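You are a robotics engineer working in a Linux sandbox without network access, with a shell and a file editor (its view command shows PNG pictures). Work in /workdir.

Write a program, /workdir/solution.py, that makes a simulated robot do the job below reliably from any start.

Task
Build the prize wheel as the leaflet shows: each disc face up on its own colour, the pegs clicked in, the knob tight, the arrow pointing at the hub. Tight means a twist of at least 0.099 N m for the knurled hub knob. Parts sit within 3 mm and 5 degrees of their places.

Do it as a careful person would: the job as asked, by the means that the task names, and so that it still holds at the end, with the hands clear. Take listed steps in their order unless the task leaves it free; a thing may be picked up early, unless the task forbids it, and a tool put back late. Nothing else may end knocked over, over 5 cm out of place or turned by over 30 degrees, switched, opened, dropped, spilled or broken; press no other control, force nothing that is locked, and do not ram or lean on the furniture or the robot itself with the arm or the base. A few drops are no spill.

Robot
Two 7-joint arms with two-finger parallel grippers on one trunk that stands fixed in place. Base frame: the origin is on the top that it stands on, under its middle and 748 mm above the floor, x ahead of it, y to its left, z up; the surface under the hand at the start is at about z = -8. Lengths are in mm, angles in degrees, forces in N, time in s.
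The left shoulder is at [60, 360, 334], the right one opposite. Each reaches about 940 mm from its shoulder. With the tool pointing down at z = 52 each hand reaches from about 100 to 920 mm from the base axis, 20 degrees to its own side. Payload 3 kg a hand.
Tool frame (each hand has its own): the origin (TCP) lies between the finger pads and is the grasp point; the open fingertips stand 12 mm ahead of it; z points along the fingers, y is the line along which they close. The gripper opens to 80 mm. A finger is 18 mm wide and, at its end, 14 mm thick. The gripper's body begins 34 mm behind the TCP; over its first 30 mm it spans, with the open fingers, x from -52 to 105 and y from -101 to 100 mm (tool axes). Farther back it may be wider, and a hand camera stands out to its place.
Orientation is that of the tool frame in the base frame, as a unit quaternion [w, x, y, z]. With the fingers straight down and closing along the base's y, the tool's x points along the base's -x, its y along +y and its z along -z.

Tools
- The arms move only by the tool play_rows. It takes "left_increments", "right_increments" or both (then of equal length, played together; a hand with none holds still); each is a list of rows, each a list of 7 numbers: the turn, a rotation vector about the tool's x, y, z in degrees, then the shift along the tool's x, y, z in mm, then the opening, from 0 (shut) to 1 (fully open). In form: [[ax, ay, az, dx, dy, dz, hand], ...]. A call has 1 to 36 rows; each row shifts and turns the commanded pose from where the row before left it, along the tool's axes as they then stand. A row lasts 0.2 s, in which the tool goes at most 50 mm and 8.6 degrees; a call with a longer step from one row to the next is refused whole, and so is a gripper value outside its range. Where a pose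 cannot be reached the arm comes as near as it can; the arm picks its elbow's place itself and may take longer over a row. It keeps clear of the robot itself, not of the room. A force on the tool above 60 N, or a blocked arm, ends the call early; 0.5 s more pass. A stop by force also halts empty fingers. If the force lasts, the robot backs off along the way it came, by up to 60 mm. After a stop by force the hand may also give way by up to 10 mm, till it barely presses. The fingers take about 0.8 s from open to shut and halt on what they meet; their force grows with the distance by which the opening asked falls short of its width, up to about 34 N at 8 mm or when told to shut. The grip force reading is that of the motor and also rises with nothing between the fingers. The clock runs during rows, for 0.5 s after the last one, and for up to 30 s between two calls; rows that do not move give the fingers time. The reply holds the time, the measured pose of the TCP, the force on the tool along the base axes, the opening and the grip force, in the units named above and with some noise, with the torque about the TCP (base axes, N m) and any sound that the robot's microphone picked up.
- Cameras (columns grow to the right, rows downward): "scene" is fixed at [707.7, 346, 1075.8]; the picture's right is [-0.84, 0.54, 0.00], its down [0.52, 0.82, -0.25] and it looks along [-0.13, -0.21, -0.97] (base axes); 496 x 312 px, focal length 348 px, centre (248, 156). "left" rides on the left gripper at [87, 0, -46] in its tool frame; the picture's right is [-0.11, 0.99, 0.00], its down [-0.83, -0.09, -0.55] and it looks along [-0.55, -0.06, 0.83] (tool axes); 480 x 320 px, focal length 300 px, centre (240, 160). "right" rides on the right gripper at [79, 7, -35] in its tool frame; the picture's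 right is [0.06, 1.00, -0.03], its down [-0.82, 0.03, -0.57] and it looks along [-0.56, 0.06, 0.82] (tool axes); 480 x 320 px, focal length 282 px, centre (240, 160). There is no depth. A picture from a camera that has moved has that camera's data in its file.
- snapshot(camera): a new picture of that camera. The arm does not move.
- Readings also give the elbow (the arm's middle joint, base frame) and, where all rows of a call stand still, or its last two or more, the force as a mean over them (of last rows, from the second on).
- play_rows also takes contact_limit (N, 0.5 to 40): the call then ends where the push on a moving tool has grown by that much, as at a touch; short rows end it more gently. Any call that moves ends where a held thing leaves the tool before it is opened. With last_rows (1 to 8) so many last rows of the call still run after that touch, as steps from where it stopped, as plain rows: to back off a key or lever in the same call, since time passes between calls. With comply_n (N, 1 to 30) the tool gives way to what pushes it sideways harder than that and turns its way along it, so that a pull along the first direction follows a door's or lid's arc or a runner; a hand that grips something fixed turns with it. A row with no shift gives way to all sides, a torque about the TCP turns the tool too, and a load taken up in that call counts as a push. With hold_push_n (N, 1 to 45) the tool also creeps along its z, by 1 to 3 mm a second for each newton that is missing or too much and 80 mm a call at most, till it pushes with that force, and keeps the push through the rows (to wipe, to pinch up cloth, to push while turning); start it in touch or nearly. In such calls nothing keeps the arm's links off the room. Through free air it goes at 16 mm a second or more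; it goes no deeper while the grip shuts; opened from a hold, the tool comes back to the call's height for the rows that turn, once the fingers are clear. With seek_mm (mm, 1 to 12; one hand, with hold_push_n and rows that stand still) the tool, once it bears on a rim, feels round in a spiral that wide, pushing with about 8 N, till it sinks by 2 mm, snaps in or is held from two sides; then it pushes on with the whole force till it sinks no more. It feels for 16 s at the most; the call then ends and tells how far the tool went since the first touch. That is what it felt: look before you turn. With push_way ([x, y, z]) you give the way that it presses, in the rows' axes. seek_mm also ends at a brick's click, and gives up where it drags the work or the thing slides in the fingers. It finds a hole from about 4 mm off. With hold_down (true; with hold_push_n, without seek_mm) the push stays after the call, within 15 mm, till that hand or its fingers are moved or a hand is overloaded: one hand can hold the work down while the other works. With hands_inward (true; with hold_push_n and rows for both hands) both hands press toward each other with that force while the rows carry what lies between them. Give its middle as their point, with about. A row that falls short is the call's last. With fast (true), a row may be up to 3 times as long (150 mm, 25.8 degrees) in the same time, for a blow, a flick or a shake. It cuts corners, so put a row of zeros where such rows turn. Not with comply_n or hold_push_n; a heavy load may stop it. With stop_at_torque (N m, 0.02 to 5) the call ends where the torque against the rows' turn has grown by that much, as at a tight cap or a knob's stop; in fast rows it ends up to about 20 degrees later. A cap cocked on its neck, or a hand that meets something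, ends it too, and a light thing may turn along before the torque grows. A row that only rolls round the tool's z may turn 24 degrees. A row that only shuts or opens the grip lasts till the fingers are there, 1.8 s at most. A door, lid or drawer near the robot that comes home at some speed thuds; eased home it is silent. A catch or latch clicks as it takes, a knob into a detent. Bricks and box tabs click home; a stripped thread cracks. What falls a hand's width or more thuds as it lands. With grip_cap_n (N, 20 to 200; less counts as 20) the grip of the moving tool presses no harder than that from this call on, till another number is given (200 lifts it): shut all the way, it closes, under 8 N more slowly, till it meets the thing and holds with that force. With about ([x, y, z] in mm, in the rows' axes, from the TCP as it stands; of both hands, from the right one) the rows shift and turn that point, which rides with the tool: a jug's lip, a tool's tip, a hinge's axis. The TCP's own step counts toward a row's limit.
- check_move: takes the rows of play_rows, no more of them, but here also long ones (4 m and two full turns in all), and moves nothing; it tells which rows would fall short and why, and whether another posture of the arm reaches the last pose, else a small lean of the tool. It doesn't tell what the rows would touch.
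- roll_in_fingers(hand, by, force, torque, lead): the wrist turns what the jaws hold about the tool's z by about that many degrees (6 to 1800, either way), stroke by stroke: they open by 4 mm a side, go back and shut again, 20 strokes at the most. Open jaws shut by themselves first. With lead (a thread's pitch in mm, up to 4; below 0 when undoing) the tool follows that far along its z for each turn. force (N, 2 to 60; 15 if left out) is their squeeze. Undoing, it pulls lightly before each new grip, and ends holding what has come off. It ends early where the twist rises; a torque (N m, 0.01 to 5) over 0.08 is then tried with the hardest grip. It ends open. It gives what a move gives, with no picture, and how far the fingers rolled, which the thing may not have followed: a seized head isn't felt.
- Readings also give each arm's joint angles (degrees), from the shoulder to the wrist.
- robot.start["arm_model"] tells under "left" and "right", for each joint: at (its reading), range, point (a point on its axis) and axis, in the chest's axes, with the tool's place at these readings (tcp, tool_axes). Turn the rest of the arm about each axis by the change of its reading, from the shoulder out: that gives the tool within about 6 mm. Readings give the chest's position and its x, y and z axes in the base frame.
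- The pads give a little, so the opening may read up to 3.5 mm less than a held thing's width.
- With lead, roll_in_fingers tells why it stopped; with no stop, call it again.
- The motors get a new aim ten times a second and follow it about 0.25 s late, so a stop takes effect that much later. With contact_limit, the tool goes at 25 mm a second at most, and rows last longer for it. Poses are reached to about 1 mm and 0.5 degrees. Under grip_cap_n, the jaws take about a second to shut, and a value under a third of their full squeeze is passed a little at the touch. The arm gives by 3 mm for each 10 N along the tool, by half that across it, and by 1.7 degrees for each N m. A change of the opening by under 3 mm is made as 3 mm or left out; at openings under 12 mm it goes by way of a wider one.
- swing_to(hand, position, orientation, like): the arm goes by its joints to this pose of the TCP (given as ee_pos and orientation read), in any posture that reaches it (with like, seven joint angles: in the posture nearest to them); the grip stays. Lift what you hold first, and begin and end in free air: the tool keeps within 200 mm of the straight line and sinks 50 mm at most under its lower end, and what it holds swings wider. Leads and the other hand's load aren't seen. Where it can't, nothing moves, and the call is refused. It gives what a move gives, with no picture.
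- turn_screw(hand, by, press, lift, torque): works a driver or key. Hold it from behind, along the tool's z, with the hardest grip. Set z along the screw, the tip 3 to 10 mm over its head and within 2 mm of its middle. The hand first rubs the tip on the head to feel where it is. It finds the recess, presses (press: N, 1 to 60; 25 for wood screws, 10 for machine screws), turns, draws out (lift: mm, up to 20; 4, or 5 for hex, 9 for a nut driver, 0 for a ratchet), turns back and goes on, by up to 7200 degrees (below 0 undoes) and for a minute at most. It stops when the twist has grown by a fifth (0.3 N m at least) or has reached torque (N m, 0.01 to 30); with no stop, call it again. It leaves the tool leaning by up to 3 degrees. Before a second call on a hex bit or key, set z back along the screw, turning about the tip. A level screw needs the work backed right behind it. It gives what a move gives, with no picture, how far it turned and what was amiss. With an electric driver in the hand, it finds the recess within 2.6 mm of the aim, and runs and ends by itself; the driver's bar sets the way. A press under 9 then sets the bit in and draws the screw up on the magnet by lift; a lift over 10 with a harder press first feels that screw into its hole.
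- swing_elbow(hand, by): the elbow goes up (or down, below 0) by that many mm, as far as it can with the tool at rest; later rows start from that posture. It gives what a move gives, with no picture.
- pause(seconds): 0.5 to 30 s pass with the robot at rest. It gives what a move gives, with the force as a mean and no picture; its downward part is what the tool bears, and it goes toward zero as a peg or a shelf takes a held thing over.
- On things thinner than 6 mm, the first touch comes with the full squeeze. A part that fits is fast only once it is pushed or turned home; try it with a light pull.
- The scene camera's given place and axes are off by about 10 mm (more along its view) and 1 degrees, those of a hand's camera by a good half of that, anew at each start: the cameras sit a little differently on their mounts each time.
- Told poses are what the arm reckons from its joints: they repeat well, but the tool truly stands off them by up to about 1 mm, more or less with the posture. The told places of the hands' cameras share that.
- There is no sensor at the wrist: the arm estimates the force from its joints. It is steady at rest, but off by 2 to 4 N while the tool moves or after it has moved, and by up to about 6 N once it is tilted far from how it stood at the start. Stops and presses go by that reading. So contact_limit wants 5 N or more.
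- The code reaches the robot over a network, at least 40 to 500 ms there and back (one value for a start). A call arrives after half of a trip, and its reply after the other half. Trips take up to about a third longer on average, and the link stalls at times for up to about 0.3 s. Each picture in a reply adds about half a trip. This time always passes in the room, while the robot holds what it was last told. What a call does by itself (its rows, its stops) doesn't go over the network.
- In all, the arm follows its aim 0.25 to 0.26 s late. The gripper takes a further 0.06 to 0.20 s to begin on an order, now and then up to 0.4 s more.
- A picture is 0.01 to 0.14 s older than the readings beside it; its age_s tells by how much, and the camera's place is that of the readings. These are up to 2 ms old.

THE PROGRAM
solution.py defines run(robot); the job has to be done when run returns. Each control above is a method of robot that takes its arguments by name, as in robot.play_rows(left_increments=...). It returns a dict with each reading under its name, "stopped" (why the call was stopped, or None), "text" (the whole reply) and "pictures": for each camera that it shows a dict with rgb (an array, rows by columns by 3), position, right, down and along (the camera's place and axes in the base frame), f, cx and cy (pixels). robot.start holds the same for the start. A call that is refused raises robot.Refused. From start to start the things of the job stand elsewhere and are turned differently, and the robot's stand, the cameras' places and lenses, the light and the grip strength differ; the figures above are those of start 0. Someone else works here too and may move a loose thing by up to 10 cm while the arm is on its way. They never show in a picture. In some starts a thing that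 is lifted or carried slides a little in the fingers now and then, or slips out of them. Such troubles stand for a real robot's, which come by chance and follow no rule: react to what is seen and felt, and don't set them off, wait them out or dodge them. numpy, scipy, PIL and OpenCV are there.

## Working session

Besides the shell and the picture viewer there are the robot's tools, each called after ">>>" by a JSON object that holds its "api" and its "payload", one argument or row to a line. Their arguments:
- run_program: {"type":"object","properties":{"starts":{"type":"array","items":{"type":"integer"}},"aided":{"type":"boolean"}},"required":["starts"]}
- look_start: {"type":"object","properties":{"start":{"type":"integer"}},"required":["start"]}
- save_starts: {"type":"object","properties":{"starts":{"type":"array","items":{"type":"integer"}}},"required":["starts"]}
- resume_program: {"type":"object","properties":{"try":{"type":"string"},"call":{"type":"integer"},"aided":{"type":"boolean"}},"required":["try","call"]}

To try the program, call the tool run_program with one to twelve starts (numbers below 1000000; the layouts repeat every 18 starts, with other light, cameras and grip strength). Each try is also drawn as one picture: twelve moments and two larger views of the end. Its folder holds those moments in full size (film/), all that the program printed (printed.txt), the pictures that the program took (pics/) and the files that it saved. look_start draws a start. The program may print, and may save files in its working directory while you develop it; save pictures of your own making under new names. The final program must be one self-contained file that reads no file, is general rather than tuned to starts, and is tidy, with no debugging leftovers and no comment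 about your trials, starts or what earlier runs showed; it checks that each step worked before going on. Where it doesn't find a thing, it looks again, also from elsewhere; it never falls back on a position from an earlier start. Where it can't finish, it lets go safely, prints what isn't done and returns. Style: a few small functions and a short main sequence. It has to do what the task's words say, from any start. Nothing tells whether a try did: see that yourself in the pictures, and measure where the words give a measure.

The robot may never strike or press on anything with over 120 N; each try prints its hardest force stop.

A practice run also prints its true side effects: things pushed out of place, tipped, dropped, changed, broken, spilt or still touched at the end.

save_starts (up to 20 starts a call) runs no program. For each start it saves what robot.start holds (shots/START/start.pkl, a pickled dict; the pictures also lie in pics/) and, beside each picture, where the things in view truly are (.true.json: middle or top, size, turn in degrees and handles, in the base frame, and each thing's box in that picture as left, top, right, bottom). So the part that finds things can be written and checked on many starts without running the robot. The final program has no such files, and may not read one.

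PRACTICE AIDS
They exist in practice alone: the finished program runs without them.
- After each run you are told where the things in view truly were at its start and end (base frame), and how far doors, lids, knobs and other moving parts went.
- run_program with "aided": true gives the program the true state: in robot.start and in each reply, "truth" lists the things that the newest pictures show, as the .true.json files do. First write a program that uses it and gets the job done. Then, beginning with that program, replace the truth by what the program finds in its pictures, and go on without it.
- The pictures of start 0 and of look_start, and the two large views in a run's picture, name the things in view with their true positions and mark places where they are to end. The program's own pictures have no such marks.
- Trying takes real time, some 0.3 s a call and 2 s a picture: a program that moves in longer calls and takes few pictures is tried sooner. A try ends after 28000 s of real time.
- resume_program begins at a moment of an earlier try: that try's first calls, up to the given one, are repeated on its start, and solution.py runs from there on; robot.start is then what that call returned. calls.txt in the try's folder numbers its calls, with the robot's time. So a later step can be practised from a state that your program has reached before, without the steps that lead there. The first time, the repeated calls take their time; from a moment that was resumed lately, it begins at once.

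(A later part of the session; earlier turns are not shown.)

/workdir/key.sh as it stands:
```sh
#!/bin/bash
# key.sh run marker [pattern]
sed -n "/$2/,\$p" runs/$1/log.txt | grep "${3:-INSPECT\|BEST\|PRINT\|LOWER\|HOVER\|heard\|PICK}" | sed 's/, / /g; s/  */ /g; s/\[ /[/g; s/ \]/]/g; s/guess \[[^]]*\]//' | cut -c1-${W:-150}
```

```bash
cd /workdir && cat src/d_vision.py
```

```text
# ---------------------------------------------------------------- vision

class Lens:
    """How a hand's camera truly sits, against where it is told to be."""
    error = np.eye(4)


def camera_pose(picture):
    pose = shift(picture["position"])
    pose[:3, :3] = Rotation.from_matrix(np.c_[picture["right"], picture["down"], picture["along"]]).as_matrix()
    return pose


class View:
    """A picture from a hand's camera. blockers are clouds of points that stand in its way."""

    def __init__(self, picture, told, lens, blockers):
        self.rgb = picture["rgb"].astype(np.float32)
        self.told, self.lens, self.focal = told, lens, picture["f"]
        self.intrinsics = np.array([[self.focal, 0, picture["cx"] - .5], [0, self.focal, picture["cy"] - .5], Z])
        self.free = np.zeros(self.rgb.shape[:2], np.float32)
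        self.free[3:-3, 3:-3] = 1
        for cloud in blockers:
            hull = cv2.convexHull(self.pixels(cloud).astype(np.int32))
            cv2.fillConvexPoly(self.free, hull, 0)
            cv2.polylines(self.free, [hull], True, 0, 9)

    @property
    def pose(self):
        return self.told @ self.lens.error

    def pixels(self, points, change=np.eye(4)):
        matrix = self.intrinsics @ inverse(self.pose @ change)[:3]
        return cv2.perspectiveTransform(points.reshape(1, -1, 3), matrix).reshape(*points.shape[:-1], 2)

    def outline(self, thing, fine=False):
        """Points on the thing's edges in sight, their pixels, the outward normals there, and their weights."""
        rows = thing.edges(self.pose[:3, 3], fine)
        pixels, along, out = (self.pixels(thing.at(rows[:, :3] + .1 * step)) for step in (0, rows[:, 3:6], rows[:, 6:9]))
        normals = unit(along - pixels)[:, ::-1] * [1, -1]
        normals *= np.sign(((out - pixels) * normals).sum(1, keepdims=True))
        return rows[:, :3], pixels, normals, np.linalg.norm(along - pixels, axis=1) * (CREASE + (1 - CREASE) * rows[:, 9])

    @functools.lru_cache(32)
    def toned(self, tone):
        return blurred(tone(self.rgb), .6)

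    @functools.lru_cache(64)
    def field(self, tone, blur):
        """For each pixel: how a sharp edge there runs, whatever its contrast, and whether it is in sight."""
        down, right = np.gradient(blurred(self.toned(tone), .7) - blurred(self.toned(tone), 4), axis=(0, 1))
        slope = (right + 1j * down).astype(np.complex64)
        run = (slope * (slope if tone is colour else -abs(slope))).mean(-1)
        field = blurred(np.dstack([run.real, run.imag, (abs(slope) ** 2).mean(-1)]), blur)
        field[..., 2] = ndimage.maximum_filter(field[..., 2], int(2 * blur) * 2 + 3) + FAINT / blur
        return field * (self.free / field[..., 2])[..., None]


FAINT, CREASE, RING, EMBLEM, DARK, LIGHT = 8, .5, .7, 72, 22, 35


def blurred(image, spread):
    return cv2.GaussianBlur(image, (0, 0), spread).reshape(image.shape)


def sample(image, pixels):
    flat = pixels.reshape(-1, pixels.shape[-2], 2).astype(np.float32)
    return cv2.remap(image, flat, None, cv2.INTER_LINEAR).reshape(*pixels.shape[:-1], -1)


def support(thing, views, offsets=np.zeros(3), blur=0):
    """The share of the thing's edges that the views bear out, if it is shifted by each offset; blur is in mm."""
    total = count = full = 0
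    for view in views:
        points, _, normals, weights = view.outline(thing, fine=not blur)
        run = weights * (normals @ [1, 1j]) ** (2 if thing.part.tone is colour else 1)
        spread = np.clip(round(blur * view.focal / np.linalg.norm(view.pose[:3, 3] - thing.place)), .7, 6)
        shifted = (np.tile(offsets, len(points)) + thing.at(points).ravel()).reshape(*offsets.shape[:-1], -1, 3)
        field = sample(view.field(thing.part.tone, spread), view.pixels(shifted)).reshape(*offsets.shape[:-1], -1)
        total = total + field @ np.c_[run.real, run.imag, 0 * run.real].astype(np.float32).ravel()
        count, full = count + field[..., 2::3] @ weights, max(full, min(weights.sum(), 130 * np.median(weights)))
    return total / (np.maximum(count, .6 * full) + .1 * full)


def certainty(thing, views):
    """The thing's support, less what any long straight edge would give it."""
    scores = support(thing, views, np.vstack([np.zeros(3), at_height(polar(16, np.arange(0, 360, 6)), 0)]))
    return scores[0] - RING * max(0, np.minimum(scores[1:31], scores[31:]).max())


def search(guesses, views, reach, step):
    """Shift each guess over a level grid; gives the support and the thing wherever it peaks, the best first."""
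    grid = np.arange(-(reach // step), reach // step + 1) * step
    offsets = at_height(np.stack(np.meshgrid(grid, grid), -1), 0)
    found = []
    for guess in guesses:
        seeing = [view for view in views if sample(view.free, view.pixels(guess.place + offsets)).any()]
        if seeing:
            scores = support(guess, seeing, offsets, step / 2)
            peaks = (scores == ndimage.maximum_filter(scores, 5)) & (scores > max(.12, .7 * scores.max()))
            found += [(score, guess.after(shift(offset))) for score, offset in zip(scores[peaks], offsets[peaks])]
    return sorted(found, key=lambda pair: -pair[0])


def apart(found, gap, rivals=1):
    """Of things that stand closer together than the gap, keep only the first few."""
    kept = []
    for score, thing in found:
        if sum(np.linalg.norm((thing.middle - other.middle)[:2]) < gap for other in kept) < rivals:
            kept.append(thing)
            yield score, thing


def match(thing, view, width):
    """Pair the thing's edges with the picture's edges up to width pixels from them."""
    points, pixels, normals, _ = view.outline(thing, fine=width < 4)
    steps = np.arange(-width - 1.25, width + 1.3, .25)
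    across = pixels[:, None] + normals[:, None] * steps[:, None]
    tone = view.toned(thing.part.tone)
    profile = np.mean([sample(tone, across + k * normals[:, None, ::-1] * [1, -1]) for k in (-1, 0, 1)], 0)
    fall = ndimage.uniform_filter1d(profile[:, :-6] - profile[:, 6:], 3, 1)
    fall = np.sqrt((fall ** 2).mean(-1)) if thing.part.tone is colour else fall[..., 0]
    steps, before, here, after = steps[4:-4], fall[:, :-2], fall[:, 1:-1], fall[:, 2:]
    peaks = here * (here >= before) * (here > after)
    best = np.arange(len(points)), (peaks * np.exp(-(steps / width) ** 2)).argmax(1)
    offset = steps[best[1]] + .125 * (after - before)[best] / np.maximum((2 * here - before - after)[best], 1e-6)
    good = (peaks[best] > 2.5) & (sample(view.free, across).min((1, 2)) > .5)
    return view, points[good], (pixels + normals * offset[:, None])[good], normals[good]


def adjust(thing, matches, slack, tolerance):
    """Move the thing onto its matched edges.

    slack tells how far each of these is likely to be off: x, y, z (mm), the turns about them (degrees)
    and, if given, the size (percent) and the same six of the camera.
    """
    matches = [entry for entry in matches if len(entry[1])]
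    if not matches:
        return thing
    slack = np.r_[slack, np.zeros(13 - len(slack)), .5]
    free = np.flatnonzero(slack)

    def changed(values):
        d = np.zeros(14)
        d[free] = values * slack[free]
        new = thing.after(shift(thing.place + d[:3]) @ turn(d[3:6]) @ shift(-thing.place))
        return replace(new, size=thing.size * (1 + d[6] / 100)), shift(d[7:10]) @ turn(d[10:13]), d[13]

    def misses(values):
        new, camera, swell = changed(values)
        return np.concatenate([((view.pixels(new.at(points), camera) - pixels) * normals).sum(1) + swell
                               for view, points, pixels, normals in matches])

    values, steps = np.zeros(len(free)), np.eye(len(free))
    for _ in range(2):
        miss = misses(values)
        slopes = np.array([misses(values + 1e-3 * step) - miss for step in steps]) / 1e-3
        miss -= values @ slopes
        for _ in range(6):
            weighted = slopes / (tolerance ** 2 + (miss + values @ slopes) ** 2) * .5
            values = -np.linalg.solve(weighted @ slopes.T + steps, weighted @ miss)
    new, camera, _ = changed(values)
    lens = matches[0][0].lens
    lens.error = lens.error @ camera
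    return new


def fit(thing, views, slack, widths=(5, 4, 3, 2, 1.5)):
    for width in widths:
        thing = adjust(thing, [match(thing, view, width) for view in views], slack, width / 3)
    return thing


def best_fit(starts, views, slack):
    return max((fit(start, views, slack) for start in starts), key=lambda thing: support(thing, views))


def resting(part, size, places, more=()):
    return [Thing(part, shift(place), size).fitting(part, rest) for place in places for rest in (*part.rests, *more)]


def hunt(guesses, views, reach, step, slack, tries=3):
    """Search round the guesses and fit the best finds; gives them as search does, but with their certainty."""
    found = (pair for pair in search(guesses, views, reach, step) if has_its_colour(pair[1], views))
    fitted = [fit(thing, views, slack) for _, thing in itertools.islice(apart(found, 18, 3), tries)]
    return list(apart(sorted([(certainty(thing, views), thing) for thing in fitted], key=lambda pair: -pair[0]), 11))


def along_sight(view, point, shifts):
    return [point + unit(point - view.pose[:3, 3]) * by for by in shifts]


def calibrate(wheel, views, height_slack, size_slack):
    """Find how the camera sits on its hand from views of the wheel, and with it the wheel's true pose."""
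    matches = []
    for view in views:
        guesses = [wheel.after(shift(place - wheel.place)) for place in along_sight(view, wheel.place, range(-60, 61, 6))]
        for _, guess in search(guesses, [view], 36, 3)[:1]:
            alone = fit(guess, [view], (9, 9, 9, 2, 2, 3))
            matches += [match(alone, view, 2)] * bool(support(alone, [view]) > .3)
    expect(len(matches) >= 3, "the wheel is not seen well")
    slack = (20, 20, height_slack, 0, 0, 3, size_slack, 8, 8, 15, .7, .7, .7)
    for tolerance in 20, 3, 1:
        wheel = adjust(wheel, matches, slack, tolerance)
    return fit(wheel, views, slack, (3, 2, 2, 1.5))


def colours_at(points, views):
    return np.vstack([sample(view.rgb, view.pixels(points))[sample(view.free, view.pixels(points))[:, 0] > .5] for view in views])


def hue_at(points, views):
    """The hue there, in linear light so that glare leaves it alone."""
    colours = colours_at(points, views) ** 2.2
    return bearing_of(np.median(unit(colours @ polar(1, np.array([0, 120, 240]))), 0)) if len(colours) else np.nan


def has_its_colour(thing, views):
    points = .6 * thing.at(thing.part.prisms[0].skin(3)) + .4 * thing.middle
    colours = colours_at(points, views)
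    if thing.part.pale:
        return 2 * np.sum(colours.min(1) > .42 * colours.max(1) + 5) > len(colours)
    return thing.part.hues[0] <= hue_at(points, views) <= thing.part.hues[1]


def disc_hue(disc, views):
    return hue_at(disc.at(at_height(polar(19, np.arange(0, 360, 10)), 14.5)), views)


def field_hues(wheel, views):
    """The hues of the wheel's fields, from beside their rings."""
    spots = [np.vstack([polar(30, angle + np.arange(-15, 16, 5)), polar(95, angle + np.arange(-18, 19, 3))])
             for angle in range(0, 360, 60)]
    return np.array([hue_at(wheel.at(at_height(xy, 0)), views) for xy in spots])


def emblem(disc, views):
    """How much the middle of the disc's upper face stands out from its border; only its front bears an emblem."""
    middle, border = (colours_at(disc.at(at_height(polar(radii, np.arange(0, 3600, 37)), 15)), views)
                      for radii in (np.linspace(1, 9, 98), 19))
    return np.percentile((middle - np.median(border, 0)).max(1), 75) if len(middle) and len(border) else 0


def mouth_shade(peg, views):
    """How light the mouth of the peg's socket looks; an empty one is dark."""
    colours = colours_at(peg.at(at_height(polar(1.3, np.arange(0, 360, 30)), -7.5)), views)
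    return whiteness(colours).mean() if len(colours) else np.nan


def knurling(knob, views):
    """How much more ribbed the knob's side looks than its two faces."""
    around, sums = polar(1, np.arange(0, 360, 3)), np.ones((2, 2))
    bands = [((1, 0), [(15.7, z) for z in (2, 5, 8, 11)]), ((.8, .6), [(14.8, 14), (13.5, 16)])]
    bands += [((0, 1), [(r, 17)]) for r in (4, 8, 11)] + [((0, -1), [(r, 0)]) for r in (7.5, 11, 14)]
    for view, ((out, up), rings) in itertools.product(views, bands):
        seen = len(rings) * (at_height(out * around, up) @ unit(knob.local(view.pose[:3, 3])) > .2)
        shades = sample(view.toned(shade), view.pixels(knob.at([at_height(r * around, z) for r, z in rings]))).mean((0, 2))
        sums[int(out > 0)] += abs(shades - np.roll(shades, 2)) @ seen, seen.sum()
    faces, side = sums[:, 0] / sums[:, 1]
    return (side - faces) / (side + faces + .02)


def knob_as_it_lies(level, views):
    """The knob's outline is nearly round, so its knurling has to tell how it is tipped."""
    def changed(values):
        return level.tipped(6 * values[:2]).after(shift(values[2:]))

    def misfit(values):
        return -knurling(changed(values), views) - support(changed(values), views) / 2

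    start = min((np.r_[polar(angle / 6, way), 0, 0, 0] for angle in range(0, 181, 20) for way in range(0, 360, 24)), key=misfit)
    best = minimize(misfit, start, method="Nelder-Mead", options=dict(initial_simplex=start + 1.5 * np.eye(6, 5), maxfev=200))
    return level if misfit(0 * start) < best.fun + .12 else changed(best.x)


def is_face_down(thing, views):
    """A disc then shows no emblem; a thing that stands on edge counts as such until it lies."""
    if thing.lying:
        return thing.part not in RODS
    return emblem(thing, views) < EMBLEM if thing.part is DISC else thing.tilt > 90
```

```bash
cd /workdir && cat on.py raw.py; cat src/c_parts.py | sed -n 1,200p | grep -n "KNOB\|POST\|falls\|WHEEL" ; W=200 ./lg.sh 033_start51 140 190 'TRAVEL\|close_in\|fly'
```

```text
# harness for views saved by dev.py
import glob,pickle,time,sys,os
os.environ['OMP_NUM_THREADS']='1'; os.environ['OPENBLAS_NUM_THREADS']='1'
for f in sorted(glob.glob('src/*.py')): exec(compile(open(f).read(),f,'exec'))
from mont import mont
np.set_printoptions(suppress=True,precision=2,linewidth=200)
PARTS={p.name:p for p in list(globals().values()) if isinstance(p,Part)}
def unpack(t): return t and Thing(PARTS[t[0]],np.array(t[1]),t[2],tuple(unpack(x) for x in t[3]),t[4],t[5])
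START=pickle.load(open(sorted(glob.glob('shots/*/start.pkl'))[0],'rb'))
class Rb: start=START
def meta(f): return pickle.load(open(f,'rb'))
def shots(pattern,tag=''): return [f for f in sorted(glob.glob(f'runs/{pattern}/v*.pkl')) if tag in meta(f)['tag']]
def nxt(f,k=1): return f[:-7]+'%03d.pkl'%(int(f[-7:-4])+k)
def bench_of(s):
    b=Bench(Rb)
    for k,v in s['plain'].items(): setattr(b,k,np.array(v) if isinstance(v,list) else v)
    b.troubles=[]; b.fixed={k:unpack(v) for k,v in s['fixed'].items()}; b.loose=[unpack(t) for t in s['loose']]
    b.filled={PARTS[k]:v for k,v in s['filled'].items()}; b.busy=getattr(b,s['busy'])
    for h,x in zip(b.hands,s['hands']): h.opening,h.held,h.lens.error,h.mount,h.pose,h.angles,h.width=x[0],unpack(x[1]),np.array(x[2]),np.array(x[3]),np.array(x[4]),np.array(x[5]),x[6]
    return b
def load(f):
    m=meta(f); b=bench_of(m['state']); h=getattr(b,m['side']); p=dict(m['picture'],rgb=cv2.imread(f[:-3]+'png')[...,::-1])
    class R:
        def snapshot(camera): return dict(pictures={camera:p})
    h.robot=R; v,own=h.snap(); v.own,v.bench,v.hand,v.truth,v.tag,v.name=own,b,h,m['truth'],m['tag'],f.split('/')[1].replace('_start','/')+':'+f[-7:-4]
    own.name=v.name; return v
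def true(v,name,near=None):
    T=[t for t in v.truth if name in t['name']]
    return T if near is None else min(T,key=lambda t:np.linalg.norm(near-t['centre']),default=None)
def draw(things,v,size=320,whole=False,label='',margin=1.4):
    uv=np.vstack([v.outline(t)[1] for t in things]+[np.zeros((0,2))]); W=H=size
    if whole or not len(uv): sc=size/320; c=v.intrinsics[:2,2]; W=size*3//2
    else: c=(uv.min(0)+uv.max(0))/2; sc=size/(np.ptp(uv,axis=0).max()*margin)
    o=np.array([W,H])/2
    im=cv2.convertScaleAbs(cv2.warpAffine((v.rgb*(.8+.2*v.free[...,None]))[...,::-1].copy(),np.c_[np.eye(2)*sc,o-sc*c],(W,H),flags=cv2.INTER_CUBIC),alpha=1.15)
    for p in np.clip((uv-c)*sc+o,-99,9999): cv2.circle(im,(int(p[0]*16),int(p[1]*16)),12,(255,255,0),-1,cv2.LINE_AA,4)
    for i,l in enumerate((v.name+' '+label).split('\n')):
        cv2.putText(im,l,(2,12+13*i),0,.42,(0,0,0),3,cv2.LINE_AA); cv2.putText(im,l,(2,12+13*i),0,.42,(0,255,255),1,cv2.LINE_AA)
    return im
TABLE=[-8.0,-6.3,-6.2,-3.9,-6.0,-9.2,-2.5,-.7,-5,-7.4,-7.8,-8.1,-3.8,-8.6,-.1,-2.3,-5.8,-.1]
def layout(f): return int(f.split('_start')[1].split('/')[0])%18
def starts():
    import json; out={}
    for f in sorted(glob.glob('shots/*/**/*.true.json',recursive=True),key=lambda f:int(f.split('/')[1])):
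        T=json.load(open(f)); T=[v for v in T.values() if isinstance(v,list) and v and isinstance(v[0],dict)]
        d=out.setdefault(int(f.split('/')[1]),{})
        for t in (T[0] if T else []): d[(t['name'],tuple(t.get('centre',())))]=t
    return {k:list(v.values()) for k,v in out.items()}
import sys,cv2,numpy as np
# raw.py cols run:n run:n ...
cols=int(sys.argv[1]); ims=[]; run=None
for a in sys.argv[2:]:
    if ':' in a: run,a=a.split(':')
    im=cv2.resize(cv2.imread(f'runs/{run.replace("/","_start")}/v{int(a):03d}.png'),(480,320)); cv2.putText(im,f'{run}:{a}',(2,12),0,.45,(0,0,0),3); cv2.putText(im,f'{run}:{a}',(2,12),0,.45,(0,255,255),1); ims.append(im)
while len(ims)%cols: ims.append(0*ims[0])
cv2.imwrite('/tmp/m.png',np.vstack([np.hstack(ims[i:i+cols]) for i in range(0,len(ims),cols)]))
51:    rests are the poses in which it can lie on a level top, falls those in which it may land besides. tone turns
63:    falls: list = ()
160:WHEEL = Part("wheel", [Prism(Circle(105), -8, 0), Prism(Circle(17), 0, 28), Prism(Circle(103.8), -.01, 0, Circle(100.9), gap=6)]
167:               grips=from_above(15), width=54, falls=on_side(27, 6, 24), pale=True)
168:KNOB = Part("knob", [Prism(Circle(15.7), 0, 14, gap=2), Prism(Circle(12.6), 14, 17)], tone=brassiness, sure=.27,
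169:            grips=from_above(14.5), width=31.4, falls=[shift(0, 0, 17) @ DOWN] + on_side(15.7, 7, 24), hues=(8, 55))
171:            grips=from_above(17.5, 15, range(0, 49, 12)), width=43.6, falls=on_side(21.8, 7, 24))
175:POST = Part("post", [Prism(square(16), 0, 60, gap=4), Prism(square(10), 60, 74, gap=2.5)],
176:            spun(10, 90), sure=.18, grips=from_above(52, 90), width=16, falls=on_side(8, 37, 8), hues=(8, 45))
182:RODS = PEG, POST
184:KNOB_SEAT, POST_SEAT, ARROW_SEAT = shift(0, 0, 28.7), shift(0, 0, .5), shift(0, 0, 60)
 143 272.6 r grasp.feel_to 8 [552.8 -51.6 31.4] F [0.6 0.7 1.3] w 45.6 q [ 24 118 -31 27 -64] 
 144 274.2 r grip.open 1 [552.7 -51.7 31.2] F [0.2 0.8 1.5] w 31.2 q [ 24 118 -31 27 -64] 
 145 275.4 r grasp.move 3 [552.2 -52.9 55.2] F [0.7 0.3 -1.2] w 31.2 q [ 26 120 -29 29 -65] 
 145 275.4 PICK held [ 0.3 0. 14.5] [ 46.3 -173.9 0.1]
 147 279.0 PIC 52 right screw_knob.hover.hover.hover
 147 279.0 HOVER goal [480.1 70.9 80.4] x [-1. 0.1 -0. ] crowd 0.2 held [ 0.3 0. 14.5] knob [479.3 70.7 91. ] tilt 0
 147 279.0 FAULT cocked
 151 283.7 r lower.feel_to 8 [480.1 74.4 87.4] F [0.1 0.6 1.4] w 31.2 q [ 8 115 -7 35 57] {'stopped': 'TOUCH'}
 151 283.7 LOWER 7.0 off [0. 0.]
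 152 307.2 r screw_knob 0 [479.3 74.2 85.1] F [0.2 0.1 0.6] w 0.0 q [ 29 114 -28 37 -50] {'stopped': 'the grip shut on nothing' 'fingers ': '60.0' 'strokes': '1'}
 153 308.2 r let_go.open 1 [479.3 74.2 85.1] F [0.0 0.3 0.8] w 10.1 q [ 29 114 -28 37 -50] 
 154 309.1 r let_go.move 2 [479.5 73.9 114.8] F [1.5 -0.3 0.3] w 10.1 q [ 31 115 -25 40 -51] 
 154 309.1 PRINT Mishap: the knob does not get tight
 155 310.1 r recover.move 2 [479.3 74.0 145.2] F [0.4 0.5 -0.2] w 10.1 q [ 33 115 -22 43 -53] 
 155 310.1 ===== knob_is_tight
 156 311.3 r unwind.move 2 [479.1 73.9 197.0] F [-0.1 -0.1 -0.5] w 10.1 q [ 36 114 -18 48 -56] 
 157 313.0 r travel.unwind 0 [479.4 74.5 198.0] F [0.3 -0.3 -1.2] w 10.1 q [ 5 115 -2 47 -66] 
 159 315.8 PIC 53 right knob_is_tight.view_wheel.look
 161 318.4 PIC 54 right knob_is_tight.view_wheel.look
 161 318.4 VIEW_WHEEL wheel [480.3 71. 37.1] tilt 0 ERR [0.3 0. 0.1] true tilt 0 six-co yaw 113.5 sup 0.58
 164 325.7 PIC 55 left screw_knob.take.find.scan.look
 166 327.7 PIC 56 left screw_knob.take.find.scan.look
 168 331.8 r unwind.move 1 [480.4 -410.4 237.0] F [-0.9 0.3 -0.8] w 10.1 q [-34 148 -12 46 2] 
 169 333.4 r travel.unwind 0 [480.0 -410.7 236.8] F [0.1 0.0 -1.0] w 10.1 q [ -7 149 -2 45 -6] 
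 171 336.4 PIC 57 right screw_knob.take.find.scan.look
 171 336.4 SCAN 
 0.30 hue 36 knob [409.1 -58.8 13.4] tilt 90 ERR [ -62.4 -173. -36.6] true tilt 167 knurle
 173 344.8 PIC 58 right screw_knob.take.find.look_round.look
 175 347.9 PIC 59 right screw_knob.take.find.look_round.look
 175 347.9 INSPECT guess [409.1 -58.8 13.4] 0.30 -> None 
 177 350.6 PIC 60 right screw_knob.take.find.scan.look
 179 352.8 PIC 61 right screw_knob.take.find.scan.look
 181 355.1 PIC 62 right screw_knob.take.find.scan.look
 181 355.1 SCAN 
 0.33 hue 17 knob [482.4 115.2 37.1] tilt 0 ERR [ 2.4 2.2 -4.4] true tilt 167 knurle
 0.29 hue 26 knob [449.3 127.4 37.1] tilt 0 ERR [-30.7 14.4 -4.4] true tilt 167 knurle
 184 365.1 PIC 63 left screw_knob.take.find.look_round.look
 186 368.0 PIC 64 left screw_knob.take.find.look_round.look
 186 368.0 INSPECT guess [482.4 115.2 37.1] 0.33 -> None 
 188 371.6 PIC 65 right screw_knob.take.find.look_round.look
 190 374.8 PIC 66 right screw_knob.take.find.look_round.look
 190 374.8 INSPECT guess [ 416.1 -386.1 25.6] 0.25 -> None 
```

```bash
cd /workdir && grep -n "PIC\|SCAN\|hue.*knob" runs/033_start57/log.txt | sed -n '/PIC 5[0-9]/,$p' | head -30 | cut -c1-150; ./py raw.py 3 033/51:53 54 61 63 64 033/57:53
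```

```text
257: 148  280.4 PIC 50 right screw_knob.hover.hover.hover
273: 158  315.1 PIC 51 right knob_is_tight.view_wheel.look
276: 160  318.7 PIC 52 right knob_is_tight.view_wheel.look
282: 163  326.2 PIC 53 left screw_knob.take.find.scan.look
285: 165  328.5 PIC 54 left screw_knob.take.find.scan.look
288: 167  331.4 PIC 55 left screw_knob.take.find.scan.look
289: 167  331.4 SCAN 
292: 169  339.4 PIC 56 left screw_knob.take.find.look_round.look
295: 171  342.7 PIC 57 left screw_knob.take.find.look_round.look
299: 173  345.5 PIC 58 left screw_knob.take.find.scan.look
302: 175  347.8 PIC 59 left screw_knob.take.find.scan.look
305: 177  350.1 PIC 60 left screw_knob.take.find.scan.look
306: 177  350.1 SCAN 
309: 179  358.1 PIC 61 left screw_knob.take.find.look_round.look
312: 181  361.3 PIC 62 left screw_knob.take.find.look_round.look
316: 183  364.5 PIC 63 left screw_knob.take.find.look_round.look
319: 185  368.0 PIC 64 left screw_knob.take.find.look_round.look
323: 187  372.9 PIC 65 left screw_knob.take.find.scan.look
326: 189  375.2 PIC 66 left screw_knob.take.find.scan.look
329: 191  377.5 PIC 67 left screw_knob.take.find.scan.look
330: 191  377.5 SCAN 
331:        0.30 hue 26 knob [549.8 452.8  11.5] tilt 90 ERR [ 69.8 314.6 -36.5] true tilt 89 knurle
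332:        0.29 hue 27 knob [457.8 157.1  49.7] tilt 180 ERR [-30.2  20.1  -6.3] true tilt 89 knurle
335: 193  384.6 PIC 68 left screw_knob.take.find.look_round.look
338: 195  388.2 PIC 69 left screw_knob.take.find.look_round.look
342: 197  393.2 PIC 70 left screw_knob.take.find.look_round.look
345: 199  396.4 PIC 71 left screw_knob.take.find.look_round.look
349: 201  402.3 PIC 72 left screw_knob.take.find.look_round.look
352: 203  406.0 PIC 73 left screw_knob.take.find.look_round.look
356: 205  411.5 PIC 74 left screw_knob.take.find.look_round.look
```

View /tmp/m.png

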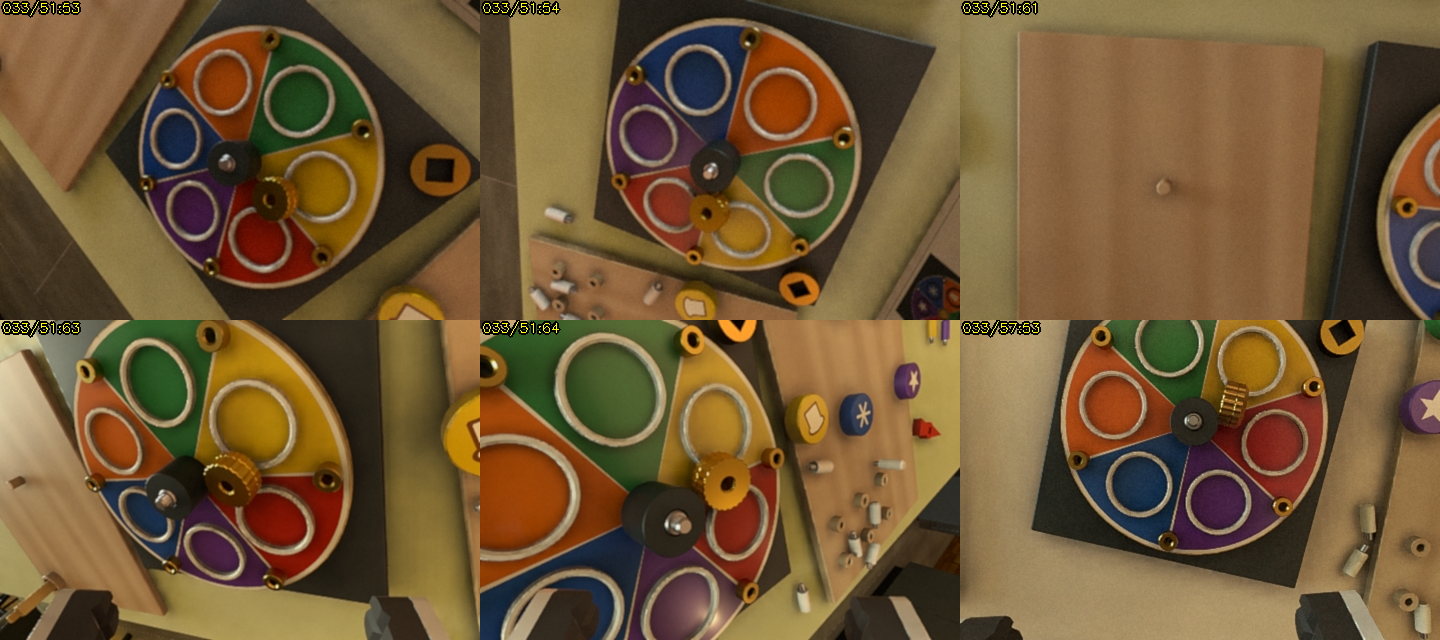

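```bash
cd /workdir && W=170 ./key.sh 033_start50 'DROP disc' 'INSPECT\|PRINT\|PICK\|BEST' | head -42; echo ==52;  grep -n "FORCE\|blocked" runs/033_start52/log.txt | cut -c1-200; W=170 ./key.sh 033_start52 'FAULT cocked' 'INSPECT.*-> [a-z]\|PRINT\|PICK\|BEST\|screw_knob 0' | head -32
```

```text
 335 745.9 PRINT Mishap: the disc was dropped on purpose
 350 771.8 INSPECT  0.58 -> disc [436.4 217.9 12.2] tilt 0 ERR [-0.6 0.9 0.6] true tilt 0 yellow c 0.43
 350 771.8 BEST_GRIP [436.4 217.9 29.5] x [-0.5 0.9 -0.] open 57 crowd 0.3 z [0. -0. -1.]
 358 785.0 PICK held [0.2 0. 17.2] [-90.3 -155.6 -0.4]
 376 810.1 INSPECT  0.51 -> disc [545.4 435.1 7.1] tilt 22 ERR [-0.3 -0.2 -0.] true tilt 19 blue p c 0.63
 376 810.1 BEST_GRIP [546.1 441.5 23.2] x [0. -0.9 0.4] open 57 crowd 0.2 z [-0. -0.4 -0.9]
 384 821.5 PICK held [-0.1 0. 16.7] [127.3 -127.1 -0.1]
 400 845.1 INSPECT  0.29 -> None 
 405 855.5 INSPECT  0.26 -> None 
 410 866.0 INSPECT  0.23 -> None 
 444 954.1 INSPECT  0.37 -> None 
 454 974.7 INSPECT  0.38 -> None 
 458 981.9 INSPECT  0.24 -> None 
 458 981.9 PRINT Mishap: no disc is to be seen
 474 1014.2 INSPECT  0.23 -> disc [451.9 -15.5 57.4] tilt 114 ERR [-5.9 7.1 8.3] true tilt 0 orange c 0.31
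 474 1014.2 BEST_GRIP [450.9 -14.2 60.6] x [0.6 -0.7 0.4] open 57 crowd 16.2 z [0.2 -0.3 -0.9]
 480 1023.4 PRINT Mishap: the fingers met something beside the disc
 497 1060.8 INSPECT  0.29 -> None 
 501 1073.1 INSPECT  0.24 -> None 
 512 1099.4 INSPECT  0.49 -> disc [427.3 65.4 59.1] tilt 128 ERR [-2.9 -7.4 8.5] true tilt 0 yellow c 0.33
 512 1099.4 BEST_GRIP [425.1 61.2 62.7] x [-0.2 -0.9 -0.5] open 49 crowd 1.3 z [0.3 0.4 -0.9]
 518 1111.0 PRINT Mishap: the fingers met something beside the disc
 536 1162.1 INSPECT  0.45 -> None 
 541 1172.8 INSPECT  0.40 -> None 
 546 1184.6 INSPECT  0.40 -> None 
 550 1195.3 INSPECT  0.39 -> None 
 562 1223.6 INSPECT  0.52 -> None 
 566 1235.1 INSPECT  0.50 -> None 
 571 1246.2 INSPECT  0.46 -> None 
 582 1272.6 INSPECT  0.42 -> None 
 595 1301.8 INSPECT  0.38 -> None 
 601 1311.2 PRINT Mishap: no disc is to be seen
 625 1372.0 INSPECT  0.35 -> None 
 636 1399.5 INSPECT  0.35 -> None 
 648 1431.1 INSPECT  0.29 -> None 
 659 1460.3 INSPECT  0.39 -> None 
 659 1460.3 PRINT Mishap: no disc is to be seen
 679 1506.8 INSPECT  0.36 -> None 
 690 1536.0 INSPECT  0.42 -> None 
 702 1571.6 INSPECT  0.54 -> None 
 707 1583.3 INSPECT  0.48 -> None 
 719 1611.1 INSPECT  0.25 -> None 
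==52
 161 388.9 r screw_knob 0 [485.5 56.3 88.1] F [-0.6 -0.1 -0.7] w 51.2 q [-21 116 20 36 118] {'fingers ': '980.0' 'strokes': '6'}
 162 452.8 r screw_knob 0 [485.6 56.8 90.3] F [0.9 -0.1 2.0] w 50.2 q [-22 116 20 36 119] {'fingers ': '900.0' 'strokes': '6'}
 163 509.5 r screw_knob 0 [483.3 56.2 94.7] F [0.4 0.4 0.4] w 0.6 q [14 118 -11 35 -39] {'stopped': 'the grip shut on nothing' 'fingers ': '540.0' 'strokes': '4'}
 165 511.7 PRINT Mishap: the knob does not get tight
 176 595.4 r screw_knob 0 [488.4 57.7 87.3] F [-0.4 -1.2 0.3] w 49.0 q [-27 116 25 36 119] {'fingers ': '1030.0' 'strokes': '7'}
 177 660.2 r screw_knob 0 [487.6 56.3 88.7] F [0.1 0.4 0.2] w 49.3 q [-29 116 27 36 118] {'fingers ': '900.0' 'strokes': '6'}
 178 724.9 r screw_knob 0 [488.6 56.6 90.8] F [-0.2 0.0 1.3] w 50.2 q [-29 116 28 37 119] {'fingers ': '900.0' 'strokes': '6'}
 179 727.2 r screw_knob 0 [493.4 56.7 96.5] F [9.4 0.5 3.6] w 15.7 q [-29 115 27 38 119] {'stopped': 'the grip shut on nothing'}
 181 729.4 PRINT Mishap: the fingers shut without the knob
 194 825.1 r screw_knob 0 [483.1 57.3 87.5] F [0.2 -1.3 1.5] w 49.0 q [-28 117 27 36 119] {'fingers ': '1120.0' 'strokes': '7'}
 195 889.8 r screw_knob 0 [483.9 57.2 88.7] F [-0.1 0.7 0.6] w 49.0 q [-29 117 28 36 118] {'fingers ': '900.0' 'strokes': '6'}
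 196 954.3 r screw_knob 0 [483.5 56.8 89.0] F [0.3 -0.6 0.8] w 49.9 q [-29 117 28 36 119] {'fingers ': '900.0' 'strokes': '6'}
 197 992.9 r screw_knob 0 [483.1 56.9 97.8] F [0.7 -0.1 -1.0] w 32.0 q [39 116 -34 39 -150] {'stopped': 'it has come off its thread and is still held' 'fingers ': '-670.0
 198 993.8 PRINT Mishap: the knob does not catch the thread
 221 1045.9 INSPECT  1.00 -> knob [499. -178.7 6.3] tilt 5 ERR [-0.4 0.8 -0.9] true tilt 0 knurle c 0.47
 221 1045.9 BEST_GRIP [500. -179.6 21.4] x [-0.7 0.7 0.1] open 47 crowd 1.0 z [-0.1 0.1 -1.]
 229 1060.7 PICK held [-0.1 0. 14.5] [-109.9 142.5 -0.4]
 236 1138.5 r screw_knob 0 [483.9 57.0 82.9] F [1.1 -0.1 0.3] w 50.2 q [-21 116 20 35 119] {'fingers ': '1190.0' 'strokes': '7'}
 237 1213.0 r screw_knob 0 [483.2 55.6 79.7] F [1.3 -0.2 2.1] w 49.3 q [-7 117 8 33 60] {'stopped': 'the twist at the wrist rose to the torque asked for' 'fingers ': '859
 252 1239.6 INSPECT  0.70 -> disc [348.7 397.1 6.9] tilt 0 ERR [-0.3 0.1 -0.3] true tilt 0 blue p c 0.55
 252 1239.6 BEST_GRIP [348.7 397.1 28.2] x [-0.9 0. 0.4] open 59 crowd 0.3 z [-0.4 0. -0.9]
 260 1252.5 PICK held [-8.4 0. 19.4] [-0.1 155.5 -0.2]
 276 1277.5 INSPECT  0.66 -> disc [389.3 246.5 6.9] tilt 0 ERR [-0.7 -0.5 -0.3] true tilt 0 green c 0.53
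 276 1277.5 BEST_GRIP [389.3 246.5 26.6] x [-0.8 0.5 0.2] open 59 crowd 0.3 z [-0.2 0.1 -1.]
 284 1289.9 PICK held [-3.9 0. 18.7] [43.4 162.9 4.6]
 302 1318.8 INSPECT  0.65 -> disc [462. 246.4 6.9] tilt 0 ERR [0. -0.6 -0.3] true tilt 0 purple c 0.58
 302 1318.8 BEST_GRIP [462. 246.4 25.1] x [-0.5 -0.9 -0.] open 59 crowd 0.2 z [0. 0. -1.]
 310 1330.8 PICK held [0.1 0. 17.6] [90.2 -155.6 -0.]
 336 1369.4 PRINT Mishap: the fingers met something beside the disc
 356 1413.6 INSPECT  0.47 -> disc [548.1 46.9 35.1] tilt 0 ERR [-0.9 -0.1 -0.1] true tilt 0 purple c 0.38
 356 1413.6 BEST_GRIP [548.1 46.9 56.4] x [-0.6 -0.6 0.4] open 59 crowd 0.3 z [-0.3 -0.3 -0.9]
 364 1426.3 PICK held [-8.9 0. 19.7] [-59.8 145.2 -13.]
```

```bash
cd /workdir && cat src/c_parts.py
```

```text
# ---------------------------------------------------------------- the kit

DOWN = turn(180 * Y)


def colour(rgb):
    soft = 120 * np.log(rgb + 20)
    return 3 * soft - 2 * soft.mean(-1, keepdims=True)


def whiteness(rgb):
    return rgb.min(-1, keepdims=True)


def darkness(rgb):
    return -rgb.max(-1, keepdims=True)


def shade(rgb):
    return np.log(rgb.sum(-1, keepdims=True) + 30)


def brassiness(rgb):
    return 150 * (rgb[..., :1] - rgb[..., 2:]) / (rgb[..., :1] + rgb[..., 2:] + 15)


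def redness(rgb):
    return 150 * (rgb[..., :1] - rgb[..., 1:2]) / (rgb[..., :1] + rgb[..., 1:2] + 15)


def spun(step, full=360):
    return [turn(Z * angle) for angle in np.arange(0, full, step)]


def from_above(height, step=15, leans=(0,)):
    """Poses of the tool round an upright axis; leaning ones are raised so that the fingers reach no lower."""
    return [pose @ shift(0, 0, height + min(3, abs(lean) / 8)) @ turn(Y * lean) @ DOWN for pose in spun(step) for lean in leans]


def on_side(radius, middle, step):
    """Poses of a part that lies with its axis level."""
    return [shift(0, 0, radius) @ pose @ turn(90 * Y) @ shift(0, 0, -middle) for pose in spun(step)]


@dataclass(eq=False)
class Part:
    """A kind of thing at its nominal size.

    rests are the poses in which it can lie on a level top, falls those in which it may land besides. tone turns
    a picture into one in which the part's outline shows: a single channel in which the part is the brighter side, or colours.
    sure is the certainty from which a find counts. grips are the tool's poses that take it, across width.
    Its colour is either pale or within hues.
    """
    name: str
    prisms: list
    rests: list = (np.eye(4),)
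    tone: callable = colour
    sure: float = .2
    grips: list = ()
    width: float = 0
    falls: list = ()
    pale: bool = False
    hues: tuple = (-180, 180)

    def __post_init__(self):
        self.skin = np.vstack([prism.skin() for prism in self.prisms])
        shown = np.vstack([prism.skin() for prism in self.prisms if prism.gap])
        self.middle = (shown.min(0) + shown.max(0)) / 2
        self.radius = np.linalg.norm(self.skin, axis=1).max()


@dataclass(eq=False)
class Thing:
    """A part where it is. load holds the things that sit on it; score tells how surely it was found."""
    part: Part
    pose: np.ndarray
    size: float = 1
    load: tuple = ()
    hue: float = 0
    score: float = 0
    face_down: bool = False

    @property
    def place(self):
        return self.pose[:3, 3]

    @property
    def middle(self):
        return self.at(self.part.middle)

    @property
    def skin(self):
        return self.at(self.part.skin)

    @property
    def tilt(self):
        return np.degrees(np.arccos(np.clip(self.pose[2, 2], -1, 1)))

    @property
    def lying(self):
        return abs(self.tilt - 90) < (50 if self.part in RODS else 30)

    def at(self, points):
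        return moved(self.pose, self.size * np.asarray(points))

    def frame(self, pose):
        return self.pose @ shift((self.size - 1) * pose[:3, 3]) @ pose

    def fitting(self, part, pose):
        """A thing that sits on this one at the given pose."""
        return Thing(part, self.frame(pose), self.size)

    def local(self, points):
        return (points - self.place) @ self.pose[:3, :3] / self.size

    def after(self, motion):
        return replace(self, pose=motion @ self.pose, load=tuple(thing.after(motion) for thing in self.load))

    def flipped(self):
        return replace(self, pose=self.frame(shift(2 * self.part.middle * Z) @ DOWN))

    def tipped(self, angles):
        """Turned round its middle, about the x and y axes."""
        return self.after(shift(self.middle) @ turn(at_height(angles, 0)) @ shift(-self.middle))

    def twisted(self, yaws):
        return [self.after(self.pose @ turn(Z * yaw) @ inverse(self.pose)) for yaw in yaws]

    def distance(self, points):
        local = self.local(points)
        own = [self.size * prism.distance(local) for prism in self.part.prisms]
        return np.min(own + [thing.distance(points) for thing in self.load], 0)

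    def edges(self, eye, fine):
        """The rows of Prism.edges that can be seen from there."""
        prisms = [prism for prism in self.part.prisms if prism.rough and not fine]
        prisms = prisms or [prism for prism in self.part.prisms if prism.gap and not prism.rough]
        rows = np.vstack([prism.edges(self.local(eye)) for prism in prisms])
        if self.part.tone is not colour:
            rows = rows[rows[:, 9] > 0]
        points = self.at(rows[:, :3])[:, None]
        rays = points + unit(eye - points) * np.geomspace(.6, 50, 14)[:, None]
        return rows[self.distance(rays).min(1) > -.1]


RINGS = polar(64, np.arange(0, 360, 60))
SOCKETS = polar(94, np.arange(30, 360, 60))
SPOKE = rectangle(20, 85, -.8, .8).points
CORNER = np.array([98., 98.])
ARROW_SIDE = np.vstack([(54.5, .3), polar(13, np.linspace(46, 142, 6)), (-35.7, 13)])

STAND = Part("stand", [Prism(square(240), -18, 0, gap=8), Prism(Circle(6), 0, 57), Prism(Circle(17, CORNER), 0, 12)],
             [shift(0, 0, 18) @ pose for pose in spun(2.5, 90)], darkness)
SPINDLE = Part("spindle", [Prism(Circle(6), 13, 48, gap=2), Prism(Circle(3.7), 48, 57, gap=1)], sure=.15)
MORTISE = Part("post's socket", [Prism(Circle(17), 0, 12, square(16.6), gap=2)], spun(10, 90))
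BOARD = Part("board", [Prism(rectangle(-160, 160, -120, 120), 0, 12, gap=10)], spun(2, 180), sure=.1)
HOLDER = Part("peg holder", [Prism(Circle(8.5), 0, 8.6, Circle(3.5), gap=2)])
WHEEL = Part("wheel", [Prism(Circle(105), -8, 0), Prism(Circle(17), 0, 28), Prism(Circle(103.8), -.01, 0, Circle(100.9), gap=6)]
             + [Prism(Circle(25.7, xy), 0, 4, Circle(22.7, xy), gap=7, rough=True) for xy in RINGS]
             + [Prism(Circle(7.2, xy), 0, 8.4) for xy in SOCKETS]
             + [Prism(Polygon(SPOKE @ polar(1, angle + np.array([0, 90]))), -.01, 0, gap=5) for angle in range(30, 360, 60)],
             [shift(0, 0, 8) @ pose for pose in spun(5, 60)], whiteness, .25, from_above(20), 34,
             [way @ shift(100 * X) @ turn(Y * tilt) @ shift(-105, 0, 8) @ pose for tilt in (10, 22) for way in spun(45) for pose in spun(7.5, 60)])
BEARING = Part("bearing", [Prism(Circle(27), 0, 12, Circle(6.4), gap=3)], sure=.3,
               grips=from_above(15), width=54, falls=on_side(27, 6, 24), pale=True)
KNOB = Part("knob", [Prism(Circle(15.7), 0, 14, gap=2), Prism(Circle(12.6), 14, 17)], tone=brassiness, sure=.27,
            grips=from_above(14.5), width=31.4, falls=[shift(0, 0, 17) @ DOWN] + on_side(15.7, 7, 24), hues=(8, 55))
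DISC = Part("disc", [Prism(Circle(21.8), 0, 14.5, gap=3)], sure=.3,
            grips=from_above(17.5, 15, range(0, 49, 12)), width=43.6, falls=on_side(21.8, 7, 24))
PEG = Part("peg", [Prism(Circle(6), -9, 16, gap=1.6), Prism(Circle(2.5), -16.6, -9, gap=1.2)],
           [shift(0, 0, 17.3), shift(0, 0, 17) @ DOWN] + on_side(6, 0, 15),
           grips=from_above(13), width=12, pale=True)
POST = Part("post", [Prism(square(16), 0, 60, gap=4), Prism(square(10), 60, 74, gap=2.5)],
            spun(10, 90), sure=.18, grips=from_above(52, 90), width=16, falls=on_side(8, 37, 8), hues=(8, 45))
ARROW = Part("arrow", [Prism(Polygon(np.vstack([ARROW_SIDE, ARROW_SIDE[::-1] * [1, -1]])), 0, 12, square(10.5), gap=3.5)],
             spun(10), redness, width=26, hues=(-12, 12),
             grips=[spot @ grip for spot in (np.eye(4), turn(20 * Z), turn(-20 * Z), shift(31, 0, 2), shift(-30, 0, 2))
                    for grip in from_above(14, 180, range(0, 49, 12))])

RODS = PEG, POST
SEATS = {DISC: [shift(xy, 0) for xy in RINGS], PEG: [turn(Z * bearing_of(xy)) @ shift(94, 0, 17.4) for xy in SOCKETS]}
KNOB_SEAT, POST_SEAT, ARROW_SEAT = shift(0, 0, 28.7), shift(0, 0, .5), shift(0, 0, 60)
```

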